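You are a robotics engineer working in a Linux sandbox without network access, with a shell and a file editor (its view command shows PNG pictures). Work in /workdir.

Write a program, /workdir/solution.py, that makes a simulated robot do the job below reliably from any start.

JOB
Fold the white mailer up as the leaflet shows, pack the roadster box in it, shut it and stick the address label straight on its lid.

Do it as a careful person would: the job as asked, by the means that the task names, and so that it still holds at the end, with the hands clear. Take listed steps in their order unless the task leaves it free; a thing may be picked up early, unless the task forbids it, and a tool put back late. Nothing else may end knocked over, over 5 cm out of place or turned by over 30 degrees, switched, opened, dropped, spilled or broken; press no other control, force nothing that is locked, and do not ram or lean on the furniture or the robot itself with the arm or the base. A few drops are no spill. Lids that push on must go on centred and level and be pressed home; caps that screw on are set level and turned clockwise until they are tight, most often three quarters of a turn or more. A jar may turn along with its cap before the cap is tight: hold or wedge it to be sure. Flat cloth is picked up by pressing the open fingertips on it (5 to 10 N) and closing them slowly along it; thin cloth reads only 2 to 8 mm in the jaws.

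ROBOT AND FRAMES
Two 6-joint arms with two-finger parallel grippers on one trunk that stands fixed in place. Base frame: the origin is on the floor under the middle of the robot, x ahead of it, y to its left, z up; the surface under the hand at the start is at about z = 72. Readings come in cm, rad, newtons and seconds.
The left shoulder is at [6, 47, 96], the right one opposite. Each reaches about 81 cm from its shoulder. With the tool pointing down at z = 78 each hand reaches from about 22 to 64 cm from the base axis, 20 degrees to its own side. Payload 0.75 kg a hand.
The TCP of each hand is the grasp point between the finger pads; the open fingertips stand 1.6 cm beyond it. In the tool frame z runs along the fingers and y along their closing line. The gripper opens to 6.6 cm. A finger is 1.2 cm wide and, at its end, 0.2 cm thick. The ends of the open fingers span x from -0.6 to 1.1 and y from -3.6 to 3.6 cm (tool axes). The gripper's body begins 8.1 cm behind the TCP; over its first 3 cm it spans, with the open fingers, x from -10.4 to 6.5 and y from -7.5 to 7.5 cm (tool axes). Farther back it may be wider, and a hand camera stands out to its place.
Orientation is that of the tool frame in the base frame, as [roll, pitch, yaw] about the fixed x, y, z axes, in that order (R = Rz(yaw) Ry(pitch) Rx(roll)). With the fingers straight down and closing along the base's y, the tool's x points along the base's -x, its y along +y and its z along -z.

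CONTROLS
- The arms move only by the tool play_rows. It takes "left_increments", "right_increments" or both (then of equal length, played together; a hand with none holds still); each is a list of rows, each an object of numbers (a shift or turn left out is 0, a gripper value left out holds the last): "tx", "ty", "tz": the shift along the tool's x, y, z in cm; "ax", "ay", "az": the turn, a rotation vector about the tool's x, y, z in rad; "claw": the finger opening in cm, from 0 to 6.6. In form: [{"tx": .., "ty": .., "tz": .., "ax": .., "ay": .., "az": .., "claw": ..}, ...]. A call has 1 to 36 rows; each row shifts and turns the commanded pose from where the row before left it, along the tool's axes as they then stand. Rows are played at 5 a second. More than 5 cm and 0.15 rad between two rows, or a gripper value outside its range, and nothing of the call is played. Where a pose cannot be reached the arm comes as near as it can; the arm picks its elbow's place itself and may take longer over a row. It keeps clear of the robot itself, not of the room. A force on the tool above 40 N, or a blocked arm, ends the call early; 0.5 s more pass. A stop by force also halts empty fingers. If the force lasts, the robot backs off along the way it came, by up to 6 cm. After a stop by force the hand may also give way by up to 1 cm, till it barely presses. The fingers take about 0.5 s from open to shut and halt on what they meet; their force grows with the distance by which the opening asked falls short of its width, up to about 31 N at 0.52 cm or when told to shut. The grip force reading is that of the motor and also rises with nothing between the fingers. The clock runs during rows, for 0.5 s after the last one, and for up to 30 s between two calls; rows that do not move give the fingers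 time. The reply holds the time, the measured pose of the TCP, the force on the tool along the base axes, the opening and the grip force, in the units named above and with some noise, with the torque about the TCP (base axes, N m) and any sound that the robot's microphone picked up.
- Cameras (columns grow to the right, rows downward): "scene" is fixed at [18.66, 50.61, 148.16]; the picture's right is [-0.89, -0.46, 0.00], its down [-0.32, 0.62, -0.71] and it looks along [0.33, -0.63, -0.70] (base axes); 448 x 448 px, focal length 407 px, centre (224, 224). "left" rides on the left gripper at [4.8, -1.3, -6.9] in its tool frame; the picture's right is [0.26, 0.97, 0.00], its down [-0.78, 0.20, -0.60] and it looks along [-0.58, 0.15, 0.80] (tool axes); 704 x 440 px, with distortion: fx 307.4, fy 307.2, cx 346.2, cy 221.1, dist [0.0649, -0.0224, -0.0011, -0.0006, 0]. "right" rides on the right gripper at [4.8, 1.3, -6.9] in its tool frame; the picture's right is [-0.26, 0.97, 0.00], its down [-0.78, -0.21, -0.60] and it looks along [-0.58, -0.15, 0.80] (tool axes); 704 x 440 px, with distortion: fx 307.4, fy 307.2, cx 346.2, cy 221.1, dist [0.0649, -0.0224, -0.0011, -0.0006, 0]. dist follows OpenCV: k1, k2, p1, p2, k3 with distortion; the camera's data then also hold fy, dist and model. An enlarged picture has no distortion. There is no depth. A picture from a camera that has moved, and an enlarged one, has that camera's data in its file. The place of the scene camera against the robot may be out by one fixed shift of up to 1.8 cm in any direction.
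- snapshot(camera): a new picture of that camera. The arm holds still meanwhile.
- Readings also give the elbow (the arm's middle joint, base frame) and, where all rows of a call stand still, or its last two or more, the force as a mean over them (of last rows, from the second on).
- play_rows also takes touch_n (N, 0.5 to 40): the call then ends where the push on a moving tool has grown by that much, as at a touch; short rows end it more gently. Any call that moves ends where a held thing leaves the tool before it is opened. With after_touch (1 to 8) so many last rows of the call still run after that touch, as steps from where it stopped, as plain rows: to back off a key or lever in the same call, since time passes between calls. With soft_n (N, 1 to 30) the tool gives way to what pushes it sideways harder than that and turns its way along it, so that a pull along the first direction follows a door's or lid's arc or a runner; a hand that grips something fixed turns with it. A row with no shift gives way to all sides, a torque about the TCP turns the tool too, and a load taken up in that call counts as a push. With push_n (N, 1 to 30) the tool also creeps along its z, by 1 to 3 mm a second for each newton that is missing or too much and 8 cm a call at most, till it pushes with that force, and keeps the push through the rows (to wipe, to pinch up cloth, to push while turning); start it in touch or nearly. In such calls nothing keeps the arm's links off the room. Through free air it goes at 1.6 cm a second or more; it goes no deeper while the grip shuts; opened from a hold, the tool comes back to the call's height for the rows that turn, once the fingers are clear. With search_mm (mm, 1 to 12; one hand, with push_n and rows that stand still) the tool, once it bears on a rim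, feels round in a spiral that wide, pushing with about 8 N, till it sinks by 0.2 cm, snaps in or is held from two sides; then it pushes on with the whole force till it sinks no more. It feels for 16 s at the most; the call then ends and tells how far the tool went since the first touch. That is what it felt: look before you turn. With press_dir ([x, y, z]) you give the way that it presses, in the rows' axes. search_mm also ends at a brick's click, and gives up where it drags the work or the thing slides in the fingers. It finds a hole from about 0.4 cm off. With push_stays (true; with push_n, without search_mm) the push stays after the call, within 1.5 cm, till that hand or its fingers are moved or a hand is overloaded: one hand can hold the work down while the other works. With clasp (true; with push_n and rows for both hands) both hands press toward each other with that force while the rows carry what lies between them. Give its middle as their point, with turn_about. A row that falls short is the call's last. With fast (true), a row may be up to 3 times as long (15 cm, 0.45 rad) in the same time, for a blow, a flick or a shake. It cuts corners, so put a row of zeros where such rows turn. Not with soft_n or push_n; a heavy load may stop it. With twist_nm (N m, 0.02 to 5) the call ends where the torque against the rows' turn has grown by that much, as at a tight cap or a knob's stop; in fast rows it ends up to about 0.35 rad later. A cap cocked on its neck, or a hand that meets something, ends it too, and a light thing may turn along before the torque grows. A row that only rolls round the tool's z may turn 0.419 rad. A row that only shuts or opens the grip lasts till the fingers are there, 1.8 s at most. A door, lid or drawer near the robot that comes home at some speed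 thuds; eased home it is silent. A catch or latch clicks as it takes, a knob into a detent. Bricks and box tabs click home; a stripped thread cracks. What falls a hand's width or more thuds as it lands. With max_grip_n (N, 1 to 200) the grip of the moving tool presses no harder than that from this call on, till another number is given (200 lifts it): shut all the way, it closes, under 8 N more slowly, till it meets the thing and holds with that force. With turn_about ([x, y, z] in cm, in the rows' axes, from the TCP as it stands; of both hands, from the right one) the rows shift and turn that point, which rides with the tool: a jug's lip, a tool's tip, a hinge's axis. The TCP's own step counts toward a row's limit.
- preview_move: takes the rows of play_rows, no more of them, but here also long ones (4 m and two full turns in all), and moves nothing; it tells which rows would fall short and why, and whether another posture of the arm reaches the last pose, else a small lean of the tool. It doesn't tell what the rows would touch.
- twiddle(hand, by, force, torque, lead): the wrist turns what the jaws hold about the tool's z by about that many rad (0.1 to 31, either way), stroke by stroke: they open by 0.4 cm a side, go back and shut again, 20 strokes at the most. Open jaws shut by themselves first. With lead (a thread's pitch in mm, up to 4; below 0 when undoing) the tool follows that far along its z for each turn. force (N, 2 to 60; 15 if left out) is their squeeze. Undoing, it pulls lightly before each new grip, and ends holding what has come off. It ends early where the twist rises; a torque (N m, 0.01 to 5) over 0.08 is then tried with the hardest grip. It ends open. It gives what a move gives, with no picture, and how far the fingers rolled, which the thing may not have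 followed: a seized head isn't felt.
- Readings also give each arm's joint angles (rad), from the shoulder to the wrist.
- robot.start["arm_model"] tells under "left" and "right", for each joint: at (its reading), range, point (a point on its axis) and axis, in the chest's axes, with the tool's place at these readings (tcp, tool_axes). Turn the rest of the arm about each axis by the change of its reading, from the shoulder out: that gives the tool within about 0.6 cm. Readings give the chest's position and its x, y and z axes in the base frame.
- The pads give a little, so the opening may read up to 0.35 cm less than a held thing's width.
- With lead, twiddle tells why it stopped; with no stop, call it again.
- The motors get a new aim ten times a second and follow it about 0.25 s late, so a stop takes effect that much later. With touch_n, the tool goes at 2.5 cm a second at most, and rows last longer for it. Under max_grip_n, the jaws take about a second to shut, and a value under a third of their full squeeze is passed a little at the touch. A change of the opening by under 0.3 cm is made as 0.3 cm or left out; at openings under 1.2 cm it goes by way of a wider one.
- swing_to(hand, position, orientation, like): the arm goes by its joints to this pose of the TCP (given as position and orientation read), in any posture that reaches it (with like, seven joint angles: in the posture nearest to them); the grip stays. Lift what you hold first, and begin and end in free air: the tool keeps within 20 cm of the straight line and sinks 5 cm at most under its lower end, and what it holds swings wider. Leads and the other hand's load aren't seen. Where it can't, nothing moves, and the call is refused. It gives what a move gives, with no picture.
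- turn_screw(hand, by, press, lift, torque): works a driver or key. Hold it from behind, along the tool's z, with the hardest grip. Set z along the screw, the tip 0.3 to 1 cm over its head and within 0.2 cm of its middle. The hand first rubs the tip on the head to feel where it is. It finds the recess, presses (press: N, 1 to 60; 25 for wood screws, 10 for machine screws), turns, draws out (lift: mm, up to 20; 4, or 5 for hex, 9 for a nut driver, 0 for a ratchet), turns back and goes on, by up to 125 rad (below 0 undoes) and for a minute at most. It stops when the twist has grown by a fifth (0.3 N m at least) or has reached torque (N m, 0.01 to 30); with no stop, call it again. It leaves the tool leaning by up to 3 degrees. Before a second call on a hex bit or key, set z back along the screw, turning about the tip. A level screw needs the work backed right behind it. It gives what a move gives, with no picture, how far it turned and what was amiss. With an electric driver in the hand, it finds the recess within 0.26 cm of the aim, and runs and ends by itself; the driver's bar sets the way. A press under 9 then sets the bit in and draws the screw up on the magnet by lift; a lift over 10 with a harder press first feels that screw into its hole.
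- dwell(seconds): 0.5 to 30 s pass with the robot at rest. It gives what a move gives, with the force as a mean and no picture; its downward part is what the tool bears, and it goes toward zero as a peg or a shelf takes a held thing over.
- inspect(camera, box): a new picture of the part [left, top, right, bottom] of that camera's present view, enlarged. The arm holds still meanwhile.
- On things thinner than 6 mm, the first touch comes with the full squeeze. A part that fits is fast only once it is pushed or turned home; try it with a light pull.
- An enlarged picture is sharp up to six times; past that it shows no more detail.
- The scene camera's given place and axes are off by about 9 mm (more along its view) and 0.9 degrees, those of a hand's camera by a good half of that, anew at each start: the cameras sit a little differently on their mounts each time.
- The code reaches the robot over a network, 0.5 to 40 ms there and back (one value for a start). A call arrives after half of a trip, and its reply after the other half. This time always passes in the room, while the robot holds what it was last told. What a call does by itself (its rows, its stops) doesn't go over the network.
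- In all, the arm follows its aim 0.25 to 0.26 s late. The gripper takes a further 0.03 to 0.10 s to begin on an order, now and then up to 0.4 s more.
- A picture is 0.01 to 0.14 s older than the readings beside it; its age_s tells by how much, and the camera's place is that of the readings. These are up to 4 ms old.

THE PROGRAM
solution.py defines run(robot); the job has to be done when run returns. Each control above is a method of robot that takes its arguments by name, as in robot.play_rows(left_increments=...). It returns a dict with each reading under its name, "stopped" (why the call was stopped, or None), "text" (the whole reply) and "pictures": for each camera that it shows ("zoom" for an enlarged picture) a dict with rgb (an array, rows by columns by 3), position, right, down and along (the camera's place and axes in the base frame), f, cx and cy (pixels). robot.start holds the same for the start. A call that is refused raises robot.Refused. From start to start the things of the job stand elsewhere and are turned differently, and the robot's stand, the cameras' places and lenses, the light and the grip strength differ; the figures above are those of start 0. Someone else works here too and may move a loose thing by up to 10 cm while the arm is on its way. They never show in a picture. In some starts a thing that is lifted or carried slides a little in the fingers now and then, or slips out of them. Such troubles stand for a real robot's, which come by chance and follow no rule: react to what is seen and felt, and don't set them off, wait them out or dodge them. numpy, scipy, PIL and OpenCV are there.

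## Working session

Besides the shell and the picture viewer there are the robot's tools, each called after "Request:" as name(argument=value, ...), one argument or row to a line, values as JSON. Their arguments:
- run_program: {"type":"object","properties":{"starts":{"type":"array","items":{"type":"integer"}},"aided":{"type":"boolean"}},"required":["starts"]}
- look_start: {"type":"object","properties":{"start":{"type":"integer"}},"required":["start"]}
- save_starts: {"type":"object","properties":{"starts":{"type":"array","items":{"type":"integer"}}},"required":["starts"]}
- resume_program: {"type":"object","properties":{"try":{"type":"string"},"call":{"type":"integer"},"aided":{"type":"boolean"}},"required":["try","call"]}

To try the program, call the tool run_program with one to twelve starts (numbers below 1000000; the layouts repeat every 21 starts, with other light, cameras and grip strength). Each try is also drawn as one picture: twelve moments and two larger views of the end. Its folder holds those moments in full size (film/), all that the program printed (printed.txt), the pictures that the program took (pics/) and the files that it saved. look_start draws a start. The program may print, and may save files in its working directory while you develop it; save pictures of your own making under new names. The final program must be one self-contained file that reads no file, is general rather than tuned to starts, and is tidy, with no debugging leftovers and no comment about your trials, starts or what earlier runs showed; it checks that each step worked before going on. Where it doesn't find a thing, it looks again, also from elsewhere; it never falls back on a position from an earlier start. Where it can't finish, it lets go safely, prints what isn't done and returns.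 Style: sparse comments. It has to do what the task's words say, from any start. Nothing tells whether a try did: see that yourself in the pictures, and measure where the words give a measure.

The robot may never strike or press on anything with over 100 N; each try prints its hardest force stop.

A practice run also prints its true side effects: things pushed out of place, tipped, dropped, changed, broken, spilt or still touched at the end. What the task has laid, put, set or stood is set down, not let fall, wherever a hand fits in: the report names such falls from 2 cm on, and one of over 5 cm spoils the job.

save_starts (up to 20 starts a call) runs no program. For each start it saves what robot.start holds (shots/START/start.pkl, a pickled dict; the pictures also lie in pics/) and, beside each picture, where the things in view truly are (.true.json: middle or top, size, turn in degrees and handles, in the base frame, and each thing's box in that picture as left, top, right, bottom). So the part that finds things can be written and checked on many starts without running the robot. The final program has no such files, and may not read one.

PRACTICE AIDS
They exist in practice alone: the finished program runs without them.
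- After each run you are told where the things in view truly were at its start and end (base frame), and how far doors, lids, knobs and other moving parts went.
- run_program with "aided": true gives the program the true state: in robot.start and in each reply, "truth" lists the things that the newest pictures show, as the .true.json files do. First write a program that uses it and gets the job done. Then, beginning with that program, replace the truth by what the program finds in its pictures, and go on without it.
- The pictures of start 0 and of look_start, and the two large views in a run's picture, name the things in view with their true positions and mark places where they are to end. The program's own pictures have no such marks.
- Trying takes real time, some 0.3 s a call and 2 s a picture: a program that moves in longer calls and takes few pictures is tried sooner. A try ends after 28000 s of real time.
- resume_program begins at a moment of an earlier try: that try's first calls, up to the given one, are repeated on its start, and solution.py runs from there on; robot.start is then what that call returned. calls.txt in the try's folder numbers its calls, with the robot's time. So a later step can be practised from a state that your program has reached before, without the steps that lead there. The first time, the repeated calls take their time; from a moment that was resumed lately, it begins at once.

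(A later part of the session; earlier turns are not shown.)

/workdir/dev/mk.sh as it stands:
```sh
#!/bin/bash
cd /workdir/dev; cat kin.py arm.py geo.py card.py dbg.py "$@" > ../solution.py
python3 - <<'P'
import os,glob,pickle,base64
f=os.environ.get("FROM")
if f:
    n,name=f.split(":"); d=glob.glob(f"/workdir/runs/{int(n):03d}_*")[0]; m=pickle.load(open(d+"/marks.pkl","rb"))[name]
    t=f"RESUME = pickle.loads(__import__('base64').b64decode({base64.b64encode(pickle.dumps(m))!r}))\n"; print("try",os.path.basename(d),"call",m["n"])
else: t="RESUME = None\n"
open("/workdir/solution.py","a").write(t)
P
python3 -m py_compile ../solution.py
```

Request:
run_program(
  starts=[1,2,3,4,5,6],
  aided=true,
)

```text
start 1: the program ran to its end; ended at 60 s after 44 calls; force stops 1, the hardest at 40 N; side effects: parcel is still touched; picture: runs/107_start1/film.png
truly, at the start (base frame, cm): white mailer middle [32.9, -14.3, 72.1], turned -121.0 degrees; roadster box middle [53.3, 19.5, 73.7], turned 170.0 degrees; white mailer inside top [33.3, -14.5, 72.3], turned -121.0 degrees; address label middle [55.3, -39.5, 79.5], turned -72.0 degrees; white mailer right back ear middle [33.8, -27.4, 72.1], turned to 0.0 degrees (shut 90.0, open 0.0); white mailer right lid wing middle [41.1, -30.3, 72.1], turned to 0.0 degrees (shut 90.0, open 0.0); white mailer back wall middle [39.5, -18.3, 72.1], turned to -0.0 degrees (shut 90.0, open 0.0); white mailer lid middle [45.9, -22.2, 72.1], turned to -0.0 degrees (shut 90.0, open 0.0); white mailer right outer wall middle [27.1, -24.0, 72.1], turned to -0.0 degrees (shut 90.0, open 0.0); white mailer right wall top middle [25.7, -26.3, 72.1], turned to 0.0 degrees (shut 90.0, open 0.0); white mailer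 right inner wall middle [24.3, -28.6, 72.1], turned to 0.0 degrees (shut 90.0, open 0.0); white mailer left front ear middle [32.0, -1.3, 72.1], turned to -0.0 degrees (shut 90.0, open 0.0); white mailer tuck flap middle [52.0, -25.9, 72.1], turned to 0.0 degrees (shut 90.0, open 0.0); white mailer left inner wall middle [41.5, -0.1, 72.1], turned to 0.0 degrees (shut 90.0, open 0.0); white mailer left wall top middle [40.1, -2.4, 72.1], turned to 0.0 degrees (shut 90.0, open 0.0); white mailer left outer wall middle [38.7, -4.7, 72.1], turned to -0.0 degrees (shut 90.0, open 0.0)
truly, at the end (base frame, cm): white mailer middle [34.4, -5.6, 72.1], turned -115.0 degrees; roadster box middle [57.2, 19.7, 73.7], turned 89.0 degrees; white mailer inside top [34.8, -5.7, 72.3], turned -115.0 degrees; address label middle [55.3, -39.5, 79.5], turned -72.0 degrees; white mailer left outer wall middle [39.3, 4.6, 72.2], turned to 0.2 degrees (shut 90.0, open 0.0); white mailer left wall top middle [40.4, 7.1, 72.2], turned to -0.1 degrees (shut 90.0, open 0.0); white mailer back wall middle [41.4, -8.8, 72.1], turned to 0.0 degrees (shut 90.0, open 0.0); white mailer right outer wall middle [29.6, -15.7, 72.1], turned to 0.0 degrees (shut 90.0, open 0.0); white mailer left back ear middle [45.8, 0.9, 72.2], turned to 0.5 degrees (shut 90.0, open 0.0); white mailer right back ear middle [36.6, -18.5, 72.2], turned to 0.1 degrees (shut 90.0, open 0.0); white mailer left front ear middle [32.2, 7.4, 72.2], turned to 0.0 degrees (shut 90.0, open 0.0); white mailer left inner wall middle [41.6, 9.5, 72.2], turned to -0.0 degrees (shut 90.0, open 0.0); white mailer right wall top middle [28.4, -18.2, 72.2], turned to -0.0 degrees (shut 90.0, open 0.0); white mailer front wall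 middle [27.5, -2.3, 72.2], turned to 0.5 degrees (shut 90.0, open 0.0); white mailer right front ear middle [23.0, -12.0, 72.2], turned to 0.0 degrees (shut 90.0, open 0.0); white mailer right inner wall middle [27.3, -20.6, 72.2], turned to -0.0 degrees (shut 90.0, open 0.0)
truly, parts that move: white mailer right back ear turns from 90 (shut) to 0 (open) degrees: 0 at the start, 0 to 0.1 on the way, 0.1 at the end; white mailer right lid wing turns from 90 (shut) to 0 (open) degrees: 0 at the start, 0 to 0 on the way, 0 at the end; white mailer back wall turns from 90 (shut) to 0 (open) degrees: -0 at the start, -0 to -0 on the way, 0 at the end; white mailer lid turns from 90 (shut) to 0 (open) degrees: -0 at the start, -0 to -0 on the way, -0 at the end; white mailer right outer wall turns from 90 (shut) to 0 (open) degrees: -0 at the start, -0 to 0.1 on the way, 0 at the end; white mailer right wall top turns from 90 (shut) to 0 (open) degrees: 0 at the start, 0 to 0 on the way, -0 at the end; white mailer right inner wall turns from 90 (shut) to 0 (open) degrees: 0 at the start, 0 to 0 on the way, -0 at the end; white mailer left front ear turns from 90 (shut) to 0 (open) degrees: -0 at the start, -0 to -0 on the way, 0 at the end

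start 2: the program ran to its end; ended at 60 s after 46 calls; force stops 1, the hardest at 40 N; side effects: parcel is still touched; picture: runs/107_start2/film.png
truly, at the start (base frame, cm): white mailer middle [26.8, -6.6, 72.1], turned -90.0 degrees; roadster box middle [45.3, 11.2, 73.7], turned -39.0 degrees; white mailer inside top [27.2, -6.6, 72.3], turned -90.0 degrees; address label middle [41.4, -34.8, 79.5], turned -98.0 degrees; label feeder middle [45.7, -35.4, 75.7], turned -98.0 degrees; white mailer left back ear middle [34.4, 4.1, 72.1], turned to 0.0 degrees (shut 90.0, open 0.0); white mailer left lid wing middle [42.2, 2.7, 72.1], turned to 0.0 degrees (shut 90.0, open 0.0); white mailer left outer wall middle [26.9, 4.6, 72.1], turned to -0.0 degrees (shut 90.0, open 0.0); white mailer left wall top middle [26.9, 7.4, 72.1], turned to 0.0 degrees (shut 90.0, open 0.0); white mailer back wall middle [34.5, -6.7, 72.1], turned to -0.0 degrees (shut 90.0, open 0.0); white mailer left inner wall middle [26.9, 10.0, 72.1], turned to 0.0 degrees (shut 90.0, open 0.0); white mailer lid middle [42.0, -6.7, 72.1], turned to -0.0 degrees (shut 90.0, open 0.0); white mailer left front ear middle [19.4, 4.2, 72.1], turned to -0.0 degrees (shut 90.0, open 0.0); white mailer tuck flap middle [49.1, -6.7, 72.1], turned to 0.0 degrees (shut 90.0, open 0.0); white mailer right inner wall middle [26.8, -23.3, 72.1], turned to 0.0 degrees (shut 90.0, open 0.0); white mailer right lid wing middle [42.1, -16.1, 72.1], turned to 0.0 degrees (shut 90.0, open 0.0)
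truly, at the end (base frame, cm): white mailer middle [27.3, -4.6, 72.1], turned -90.0 degrees; roadster box middle [57.6, 20.2, 73.7], turned -91.0 degrees; white mailer inside top [27.7, -4.6, 72.3], turned -90.0 degrees; address label middle [41.4, -34.8, 79.5], turned -98.0 degrees; white mailer left outer wall middle [27.2, 6.6, 72.2], turned to 0.2 degrees (shut 90.0, open 0.0); white mailer left back ear middle [34.7, 6.2, 72.2], turned to 0.1 degrees (shut 90.0, open 0.0); white mailer left wall top middle [27.2, 9.4, 72.2], turned to -0.0 degrees (shut 90.0, open 0.0); white mailer right outer wall middle [27.4, -15.9, 72.2], turned to 0.6 degrees (shut 90.0, open 0.0); white mailer back wall middle [34.9, -4.5, 72.2], turned to 0.0 degrees (shut 90.0, open 0.0); white mailer right back ear middle [34.9, -15.3, 72.2], turned to 0.1 degrees (shut 90.0, open 0.0); white mailer left inner wall middle [27.1, 12.1, 72.2], turned to -0.0 degrees (shut 90.0, open 0.0); white mailer right wall top middle [27.4, -18.6, 72.2], turned to -0.0 degrees (shut 90.0, open 0.0); white mailer left front ear middle [19.7, 6.1, 72.2], turned to 0.0 degrees (shut 90.0, open 0.0); white mailer front wall middle [19.6, -4.7, 72.2], turned to 0.2 degrees (shut 90.0, open 0.0); white mailer right front ear middle [19.8, -15.4, 72.2], turned to 0.0 degrees (shut 90.0, open 0.0); white mailer right inner wall middle [27.4, -21.3, 72.2], turned to -0.0 degrees (shut 90.0, open 0.0)
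truly, parts that move: white mailer left back ear turns from 90 (shut) to 0 (open) degrees: 0 at the start, 0 to 0.1 on the way, 0.1 at the end; white mailer left lid wing turns from 90 (shut) to 0 (open) degrees: 0 at the start, 0 to 0 on the way, 0 at the end; white mailer left outer wall turns from 90 (shut) to 0 (open) degrees: -0 at the start, -0 to 0.2 on the way, 0.2 at the end; white mailer left wall top turns from 90 (shut) to 0 (open) degrees: 0 at the start, 0 to 0 on the way, -0 at the end; white mailer back wall turns from 90 (shut) to 0 (open) degrees: -0 at the start, -0 to -0 on the way, 0 at the end; white mailer left inner wall turns from 90 (shut) to 0 (open) degrees: 0 at the start, 0 to 0 on the way, -0 at the end; white mailer lid turns from 90 (shut) to 0 (open) degrees: -0 at the start, -0 to -0 on the way, -0 at the end; white mailer left front ear turns from 90 (shut) to 0 (open) degrees: -0 at the start, -0 to -0 on the way, 0 at the end

start 3: the program ran to its end; ended at 238 s after 171 calls; force stops 0; side effects: parcel is still touched; parcel left back ear is still touched; picture: runs/107_start3/film.png
truly, at the start (base frame, cm): white mailer middle [37.0, -5.6, 72.1], turned -107.0 degrees; roadster box middle [53.1, 20.5, 73.7], turned -110.0 degrees; white mailer inside top [37.4, -5.7, 72.3], turned -107.0 degrees; address label middle [51.1, -35.5, 79.5], turned -67.0 degrees; white mailer left wall top middle [41.1, 7.8, 72.1], turned to 0.0 degrees (shut 90.0, open 0.0); white mailer left inner wall middle [41.9, 10.3, 72.1], turned to 0.0 degrees (shut 90.0, open 0.0); white mailer left outer wall middle [40.3, 5.1, 72.1], turned to -0.0 degrees (shut 90.0, open 0.0); white mailer left front ear middle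 [33.0, 6.9, 72.1], turned to -0.0 degrees (shut 90.0, open 0.0); white mailer left back ear middle [47.3, 2.4, 72.1], turned to 0.0 degrees (shut 90.0, open 0.0); white mailer front wall middle [29.7, -3.4, 72.1], turned to 0.0 degrees (shut 90.0, open 0.0); white mailer left lid wing middle [54.3, -1.1, 72.1], turned to 0.0 degrees (shut 90.0, open 0.0); white mailer back wall middle [44.3, -7.9, 72.1], turned to -0.0 degrees (shut 90.0, open 0.0); white mailer right back ear middle [41.0, -18.1, 72.1], turned to 0.0 degrees (shut 90.0, open 0.0); white mailer right wall top middle [32.9, -19.0, 72.1], turned to 0.0 degrees (shut 90.0, open 0.0); white mailer right outer wall middle [33.7, -16.4, 72.1], turned to -0.0 degrees (shut 90.0, open 0.0); white mailer right inner wall middle [32.1, -21.5, 72.1], turned to 0.0 degrees (shut 90.0, open 0.0)
truly, at the end (base frame, cm): white mailer middle [34.7, -1.7, 72.1], turned -98.0 degrees; roadster box middle [56.5, 21.1, 73.7], turned -89.0 degrees; white mailer inside top [35.1, -1.8, 72.3], turned -98.0 degrees; address label middle [51.1, -35.5, 79.5], turned -67.0 degrees; white mailer left back ear middle [42.8, 8.0, 74.0], turned to -7.1 degrees (shut 90.0, open 0.0); white mailer back wall middle [41.1, -2.6, 74.3], turned to 61.0 degrees (shut 90.0, open 0.0); white mailer left lid wing middle [46.1, 6.2, 80.9], turned to 0.1 degrees (shut 90.0, open 0.0); white mailer front wall middle [29.5, -0.9, 74.5], turned to 88.1 degrees (shut 90.0, open 0.0); white mailer left outer wall middle [36.4, 9.4, 72.2], turned to 0.2 degrees (shut 90.0, open 0.0); white mailer left wall top middle [36.8, 12.1, 72.2], turned to -0.0 degrees (shut 90.0, open 0.0); white mailer left inner wall middle [37.2, 14.8, 72.2], turned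 to -0.0 degrees (shut 90.0, open 0.0); white mailer right outer wall middle [33.1, -12.8, 72.2], turned to 0.1 degrees (shut 90.0, open 0.0); white mailer lid middle [44.7, -3.2, 80.8], turned to 0.0 degrees (shut 90.0, open 0.0); white mailer right back ear middle [39.5, -13.3, 74.1], turned to 0.1 degrees (shut 90.0, open 0.0); white mailer right front ear middle [27.2, -11.3, 74.4], turned to -18.5 degrees (shut 90.0, open 0.0); white mailer left front ear middle [31.2, 9.7, 74.4], turned to 3.5 degrees (shut 90.0, open 0.0)
truly, parts that move: white mailer left wall top turns from 90 (shut) to 0 (open) degrees: 0 at the start, 0 to 0 on the way, -0 at the end; white mailer left inner wall turns from 90 (shut) to 0 (open) degrees: 0 at the start, 0 to 0 on the way, -0 at the end; white mailer left outer wall turns from 90 (shut) to 0 (open) degrees: -0 at the start, -0 to 0.2 on the way, 0.2 at the end; white mailer left front ear turns from 90 (shut) to 0 (open) degrees: -0 at the start, -28 to 59 on the way, 3.5 at the end; white mailer left back ear turns from 90 (shut) to 0 (open) degrees: 0 at the start, -7.1 to 60 on the way, -7.1 at the end; white mailer front wall turns from 90 (shut) to 0 (open) degrees: 0 at the start, 0 to 148.6 on the way, 88.1 at the end; white mailer left lid wing turns from 90 (shut) to 0 (open) degrees: 0 at the start, 0 to 0.1 on the way, 0.1 at the end; white mailer back wall turns from 90 (shut) to 0 (open) degrees: -0 at the start, -0 to 61 on the way, 61 at the end

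start 4: the program ran to its end; ended at 57 s after 42 calls; force stops 1, the hardest at 40 N; side effects: parcel is still touched; picture: runs/107_start4/film.png
truly, at the start (base frame, cm): white mailer middle [37.1, -18.5, 72.1], turned -36.0 degrees; roadster box middle [49.3, 21.7, 73.7], turned 88.0 degrees; white mailer inside top [37.3, -18.1, 72.3], turned -36.0 degrees; address label middle [41.1, -39.3, 79.5], turned -119.0 degrees; label feeder middle [44.9, -41.4, 75.7], turned -119.0 degrees; white mailer left lid wing middle [38.5, -0.6, 72.1], turned to 0.0 degrees (shut 90.0, open 0.0); white mailer left back ear middle [32.8, -6.1, 72.1], turned to 0.0 degrees (shut 90.0, open 0.0); white mailer right front ear middle [41.4, -30.9, 72.1], turned to -0.0 degrees (shut 90.0, open 0.0); white mailer lid middle [46.0, -6.2, 72.1], turned to -0.0 degrees (shut 90.0, open 0.0); white mailer tuck flap middle [50.2, -0.5, 72.1], turned to 0.0 degrees (shut 90.0, open 0.0); white mailer left inner wall middle [23.6, -8.7, 72.1], turned to 0.0 degrees (shut 90.0, open 0.0); white mailer left wall top middle [25.8, -10.2, 72.1], turned to 0.0 degrees (shut 90.0, open 0.0); white mailer back wall middle [41.6, -12.3, 72.1], turned to -0.0 degrees (shut 90.0, open 0.0); white mailer left outer wall middle [28.0, -11.8, 72.1], turned to -0.0 degrees (shut 90.0, open 0.0); white mailer front wall middle [32.6, -24.6, 72.1], turned to 0.0 degrees (shut 90.0, open 0.0); white mailer right wall top middle [48.4, -26.7, 72.1], turned to 0.0 degrees (shut 90.0, open 0.0)
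truly, at the end (base frame, cm): white mailer middle [36.0, -13.9, 72.1], turned -37.0 degrees; roadster box middle [57.7, 19.0, 73.7], turned 88.0 degrees; white mailer inside top [36.2, -13.6, 72.3], turned -37.0 degrees; address label middle [41.1, -39.3, 79.5], turned -119.0 degrees; white mailer left outer wall middle [27.0, -7.2, 72.2], turned to 0.4 degrees (shut 90.0, open 0.0); white mailer left back ear middle [31.9, -1.5, 72.2], turned to 0.1 degrees (shut 90.0, open 0.0); white mailer right outer wall middle [45.0, -20.7, 72.2], turned to 0.2 degrees (shut 90.0, open 0.0); white mailer left wall top middle [24.8, -5.5, 72.2], turned to -0.0 degrees (shut 90.0, open 0.0); white mailer back wall middle [40.6, -7.8, 72.1], turned to 0.0 degrees (shut 90.0, open 0.0); white mailer right back ear middle [49.1, -14.4, 72.2], turned to 0.2 degrees (shut 90.0, open 0.0); white mailer right wall top middle [47.1, -22.4, 72.2], turned to 0.0 degrees (shut 90.0, open 0.0); white mailer left inner wall middle [22.7, -3.9, 72.2], turned to -0.0 degrees (shut 90.0, open 0.0); white mailer front wall middle [31.4, -20.0, 72.2], turned to 0.3 degrees (shut 90.0, open 0.0); white mailer right front ear middle [40.0, -26.4, 72.2], turned to 0.2 degrees (shut 90.0, open 0.0); white mailer left front ear middle [22.9, -13.5, 72.2], turned to 0.0 degrees (shut 90.0, open 0.0); white mailer right inner wall middle [49.3, -24.0, 72.2], turned to -0.0 degrees (shut 90.0, open 0.0)
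truly, parts that move: white mailer left lid wing turns from 90 (shut) to 0 (open) degrees: 0 at the start, 0 to 0 on the way, 0 at the end; white mailer left back ear turns from 90 (shut) to 0 (open) degrees: 0 at the start, 0 to 0.1 on the way, 0.1 at the end; white mailer right front ear turns from 90 (shut) to 0 (open) degrees: -0 at the start, -0 to 0.2 on the way, 0.2 at the end; white mailer lid turns from 90 (shut) to 0 (open) degrees: -0 at the start, -0 to -0 on the way, -0 at the end; white mailer tuck flap turns from 90 (shut) to 0 (open) degrees: 0 at the start, 0 to 0 on the way, 0 at the end; white mailer left inner wall turns from 90 (shut) to 0 (open) degrees: 0 at the start, 0 to 0 on the way, -0 at the end; white mailer left wall top turns from 90 (shut) to 0 (open) degrees: 0 at the start, 0 to 0 on the way, -0 at the end; white mailer back wall turns from 90 (shut) to 0 (open) degrees: -0 at the start, -0 to -0 on the way, 0 at the end

start 5: the program ran to its end; ended at 650 s after 430 calls; force stops 0; side effects: parcel flap is still touched; picture: runs/107_start5/film.png
truly, at the start (base frame, cm): white mailer middle [32.4, -2.4, 72.1], turned -83.0 degrees; roadster box middle [56.9, 15.1, 73.7], turned -73.0 degrees; white mailer inside top [32.8, -2.4, 72.3], turned -83.0 degrees; address label middle [48.8, -32.7, 79.5], turned -107.0 degrees; label feeder middle [52.9, -33.9, 75.7], turned -107.0 degrees; white mailer right inner wall middle [34.3, -19.0, 72.1], turned to 0.0 degrees (shut 90.0, open 0.0); white mailer right wall top middle [34.0, -16.3, 72.1], turned to 0.0 degrees (shut 90.0, open 0.0); white mailer right back ear middle [41.1, -12.2, 72.1], turned to 0.0 degrees (shut 90.0, open 0.0); white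 mailer left outer wall middle [31.1, 8.7, 72.1], turned to -0.0 degrees (shut 90.0, open 0.0); white mailer left back ear middle [38.6, 9.1, 72.1], turned to 0.0 degrees (shut 90.0, open 0.0); white mailer left wall top middle [30.8, 11.5, 72.1], turned to 0.0 degrees (shut 90.0, open 0.0); white mailer right outer wall middle [33.7, -13.6, 72.1], turned to -0.0 degrees (shut 90.0, open 0.0); white mailer left inner wall middle [30.5, 14.1, 72.1], turned to 0.0 degrees (shut 90.0, open 0.0); white mailer right lid wing middle [48.7, -10.0, 72.1], turned to 0.0 degrees (shut 90.0, open 0.0); white mailer left front ear middle [23.7, 7.4, 72.1], turned to -0.0 degrees (shut 90.0, open 0.0); white mailer back wall middle [40.0, -1.5, 72.1], turned to -0.0 degrees (shut 90.0, open 0.0)
truly, at the end (base frame, cm): white mailer middle [36.4, -19.4, 72.1], turned -77.0 degrees; roadster box middle [38.2, -3.3, 76.9], turned -84.0 degrees; white mailer inside top [36.8, -19.3, 72.3], turned -77.0 degrees; address label middle [48.8, -32.7, 79.5], turned -107.0 degrees; white mailer tuck flap middle [48.0, -16.8, 87.6], turned to 13.2 degrees (shut 90.0, open 0.0); white mailer right lid wing middle [47.3, -26.6, 81.2], turned to -10.4 degrees (shut 90.0, open 0.0); white mailer lid middle [44.9, -17.5, 81.3], turned to -19.4 degrees (shut 90.0, open 0.0); white mailer left lid wing middle [42.9, -8.3, 81.4], turned to 0.2 degrees (shut 90.0, open 0.0); white mailer back wall middle [42.0, -18.2, 74.5], turned to 79.3 degrees (shut 90.0, open 0.0); white mailer right back ear middle [41.8, -27.3, 74.8], turned to 80.0 degrees (shut 90.0, open 0.0); label feeder middle [52.9, -33.9, 75.7], turned -107.0 degrees; white mailer left back ear middle [37.9, -10.1, 74.8], turned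 to 82.5 degrees (shut 90.0, open 0.0); white mailer left inner wall middle [33.6, -7.0, 76.3], turned to 71.9 degrees (shut 90.0, open 0.0); white mailer right outer wall middle [38.9, -30.4, 72.2], turned to 0.4 degrees (shut 90.0, open 0.0); white mailer right front ear middle [35.0, -29.4, 74.7], turned to 66.5 degrees (shut 90.0, open 0.0); white mailer left wall top middle [33.4, -6.2, 74.0], turned to 26.9 degrees (shut 90.0, open 0.0)
truly, parts that move: white mailer right inner wall turns from 90 (shut) to 0 (open) degrees: 0 at the start, -0.6 to 0.1 on the way, -0.5 at the end; white mailer right wall top turns from 90 (shut) to 0 (open) degrees: 0 at the start, -1 to 1.3 on the way, -0.3 at the end; white mailer right back ear turns from 90 (shut) to 0 (open) degrees: 0 at the start, -1.4 to 137.7 on the way, 80 at the end; white mailer left outer wall turns from 90 (shut) to 0 (open) degrees: -0 at the start, -0.5 to 90.6 on the way, 14.7 at the end; white mailer left back ear turns from 90 (shut) to 0 (open) degrees: 0 at the start, -7.5 to 141.4 on the way, 82.5 at the end; white mailer left wall top turns from 90 (shut) to 0 (open) degrees: 0 at the start, -1.6 to 85.1 on the way, 26.9 at the end; white mailer right outer wall turns from 90 (shut) to 0 (open) degrees: -0 at the start, -2.2 to 1.1 on the way, 0.4 at the end; white mailer left inner wall turns from 90 (shut) to 0 (open) degrees: 0 at the start, 0 to 112.5 on the way, 71.9 at the end

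start 6: the program ran to its end; ended at 154 s after 123 calls; force stops 0; side effects: parcel is still touched; picture: runs/107_start6/film.png
truly, at the start (base frame, cm): white mailer middle [32.4, -4.1, 72.1], turned -51.0 degrees; roadster box middle [53.0, 19.2, 73.7], turned 128.0 degrees; white mailer inside top [32.7, -3.8, 72.3], turned -51.0 degrees; address label middle [40.6, -40.8, 79.5], turned -95.0 degrees; white mailer left lid wing middle [38.2, 12.9, 72.1], turned to 0.0 degrees (shut 90.0, open 0.0); white mailer lid middle [44.1, 5.6, 72.1], turned to -0.0 degrees (shut 90.0, open 0.0); white mailer left back ear middle [31.4, 9.0, 72.1], turned to 0.0 degrees (shut 90.0, open 0.0); white mailer tuck flap middle [49.6, 10.1, 72.1], turned to 0.0 degrees (shut 90.0, open 0.0); white mailer back wall middle [38.3, 0.8, 72.1], turned to -0.0 degrees (shut 90.0, open 0.0); white mailer left outer wall middle [25.3, 4.6, 72.1], turned to -0.0 degrees (shut 90.0, open 0.0); white mailer left wall top middle [23.5, 6.7, 72.1], turned to 0.0 degrees (shut 90.0, open 0.0); white mailer right lid wing middle [50.2, -1.6, 72.1], turned to 0.0 degrees (shut 90.0, open 0.0); white mailer left inner wall middle [21.8, 8.8, 72.1], turned to 0.0 degrees (shut 90.0, open 0.0); label feeder middle [44.9, -41.2, 75.7], turned -95.0 degrees; white mailer right back ear middle [45.0, -7.6, 72.1], turned to 0.0 degrees (shut 90.0, open 0.0); white mailer right inner wall middle [43.0, -16.9, 72.1], turned to 0.0 degrees (shut 90.0, open 0.0)
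truly, at the end (base frame, cm): white mailer middle [35.3, -3.0, 72.1], turned -63.0 degrees; roadster box middle [56.6, 19.9, 73.7], turned 90.0 degrees; white mailer inside top [35.6, -2.9, 72.3], turned -63.0 degrees; address label middle [40.6, -40.8, 79.5], turned -95.0 degrees; white mailer back wall middle [42.1, 0.4, 72.1], turned to 0.0 degrees (shut 90.0, open 0.0); white mailer front wall middle [28.5, -6.5, 72.1], turned to 0.0 degrees (shut 90.0, open 0.0); white mailer right outer wall middle [40.3, -13.1, 72.2], turned to 0.2 degrees (shut 90.0, open 0.0); white mailer right back ear middle [46.8, -9.3, 72.2], turned to 0.1 degrees (shut 90.0, open 0.0); white mailer lid middle [48.8, 3.8, 72.2], turned to 0.0 degrees (shut 90.0, open 0.0); white mailer left back ear middle [37.1, 9.9, 72.2], turned to 0.2 degrees (shut 90.0, open 0.0); white mailer left outer wall middle [30.2, 7.0, 72.2], turned to 0.1 degrees (shut 90.0, open 0.0); white mailer right wall top middle [41.6, -15.5, 72.2], turned to -0.0 degrees (shut 90.0, open 0.0); white mailer right front ear middle [33.4, -16.0, 72.2], turned to 0.1 degrees (shut 90.0, open 0.0); white mailer right lid wing middle [53.2, -4.6, 72.2], turned to 0.2 degrees (shut 90.0, open 0.0); white mailer left wall top middle [29.0, 9.4, 72.2], turned to -0.0 degrees (shut 90.0, open 0.0); white mailer left front ear middle [23.8, 3.0, 73.1], turned to 24.0 degrees (shut 90.0, open 0.0)
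truly, parts that move: white mailer left lid wing turns from 90 (shut) to 0 (open) degrees: 0 at the start, 0 to 0.1 on the way, 0.1 at the end; white mailer lid turns from 90 (shut) to 0 (open) degrees: -0 at the start, -0 to 0.1 on the way, 0 at the end; white mailer left back ear turns from 90 (shut) to 0 (open) degrees: 0 at the start, 0 to 0.2 on the way, 0.2 at the end; white mailer tuck flap turns from 90 (shut) to 0 (open) degrees: 0 at the start, 0 to 0 on the way, -0 at the end; white mailer back wall turns from 90 (shut) to 0 (open) degrees: -0 at the start, -0 to 0.1 on the way, 0 at the end; white mailer left outer wall turns from 90 (shut) to 0 (open) degrees: -0 at the start, -0 to 0.2 on the way, 0.1 at the end; white mailer left wall top turns from 90 (shut) to 0 (open) degrees: 0 at the start, 0 to 0 on the way, -0 at the end; white mailer right lid wing turns from 90 (shut) to 0 (open) degrees: 0 at the start, 0 to 0.2 on the way, 0.2 at the end
```

```bash
cd /workdir; for d in runs/107*; do echo "--- $d"; grep -E "^==" $d/log.txt | tail -1; grep -E "STOPPED|  !" $d/log.txt | cut -c1-220; done
```

```text
--- runs/107_start1
== lay_out @30 sim 45 real 45 cpu 5
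  ! 41 stops so far: 1, the hardest at 40 N stopped in row 6 (right hand): the force on the tool passed its limit at 40 N (the readings are from after the stop)
STOPPED move:199 < move:1006 < drag:651 < g:993 < lay_out:721 < <lambda>:1040 Trouble('stopped in row 6 (right hand): the force on the tool passed its limit at 40 N (the readings are from after the stop); the commanded p
--- runs/107_start2
== lay_out @32 sim 47 real 49 cpu 6
  ! 43 stops so far: 1, the hardest at 40 N stopped in row 2 (right hand): the force on the tool passed its limit at 40 N (the readings are from after the stop)
STOPPED move:199 < move:1006 < drag:651 < g:993 < lay_out:721 < <lambda>:1040 Trouble('stopped in row 2 (right hand): the force on the tool passed its limit at 40 N (the readings are from after the stop); the commanded p
--- runs/107_start3
== back_wall @139 sim 200 real 195 cpu 12
STOPPED lead:175 < move:184 < move:1006 < both:615 < lever_wall:747 < g:993 < back_wall:755 < <lambda>:1040 Trouble('the left hand cannot reach [44.  7. 74.]')
--- runs/107_start4
== lay_out @29 sim 44 real 45 cpu 6
  ! 39 stops so far: 1, the hardest at 40 N stopped in row 6 (right hand): the force on the tool passed its limit at 40 N (the readings are from after the stop)
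STOPPED move:199 < move:1006 < drag:651 < g:993 < lay_out:721 < <lambda>:1040 Trouble('stopped in row 6 (right hand): the force on the tool passed its limit at 40 N (the readings are from after the stop); the commanded p
--- runs/107_start5
== left_wing @404 sim 620 real 756 cpu 27
  ! 268 stopped in row 5 (left hand): the held thing left the tool
STOPPED lead:175 < move:184 < move:1006 < goto:250 < fold_wing:860 < g:993 < left_wing:865 < <lambda>:1040 Trouble('the left hand cannot reach [50. -7. 82.]')
--- runs/107_start6
== front_wall @95 sim 127 real 116 cpu 11
  ! refused swing_to it found no way there; nothing moved
  ! refused swing_to it found no way there; nothing moved
  ! refused swing_to it found no way there; nothing moved
STOPPED call:147 < swing:221 < swing:225 < swing:224 < travel:244 < goto:249 < lever_wall:744 < g:993 < front_wall:749 < <lambda>:1040 Trouble('refused: it found no way there; nothing moved')
```

```bash
cd /workdir; ls; ls src; wc -l src/*.py; cat src/mk.sh
```

```text
__pycache__
dev
pics
runs
shots
solution.py
src
start0
v
a_kin.py
b_rig.py
c_card.py
d_see.py
dry.py
dry1.py
e_job.py
mk.sh
off.py
t1.py
t_box.py
t_lab.py
t_post.py
t_scan.py
x1.py
z_dev.py
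  139 src/a_kin.py
  144 src/b_rig.py
   52 src/c_card.py
  258 src/d_see.py
   63 src/dry.py
   35 src/dry1.py
  335 src/e_job.py
   24 src/off.py
   15 src/t1.py
   13 src/t_box.py
   20 src/t_lab.py
   19 src/t_post.py
    3 src/t_scan.py
   11 src/x1.py
  122 src/z_dev.py
 1253 total
#!/bin/bash
# usage: [FROM=run:key] [UNTIL=key] [SHOTS=1] [RETRY=1] mk.sh [extra files]
cd /workdir/src; cat [a-f]_*.py z_dev.py "$@" > ../solution.py
python3 - <<'P'
import os,glob,pickle,base64
f=os.environ.get("FROM"); e=os.environ.get
if f:
    n,name=f.split(":"); d=glob.glob(f"/workdir/runs/{int(n):03d}_*")[0]; m=pickle.load(open(d+"/marks.pkl","rb"))[name]
    t=f"RESUME = pickle.loads(__import__('base64').b64decode({base64.b64encode(pickle.dumps(m))!r}))\n"; print("try",os.path.basename(d),"call",m["n"])
else: t="RESUME = None\n"
open("/workdir/solution.py","a").write(t+f"UNTIL = {e('UNTIL')!r}; SHOTS = {int(e('SHOTS',1))}; RETRY = {int(e('RETRY',0))}; CHEAT = {int(e('CHEAT',0))}; TRACE = {e('TRACE','')!r}\n")
P
python3 -m py_compile ../solution.py
```

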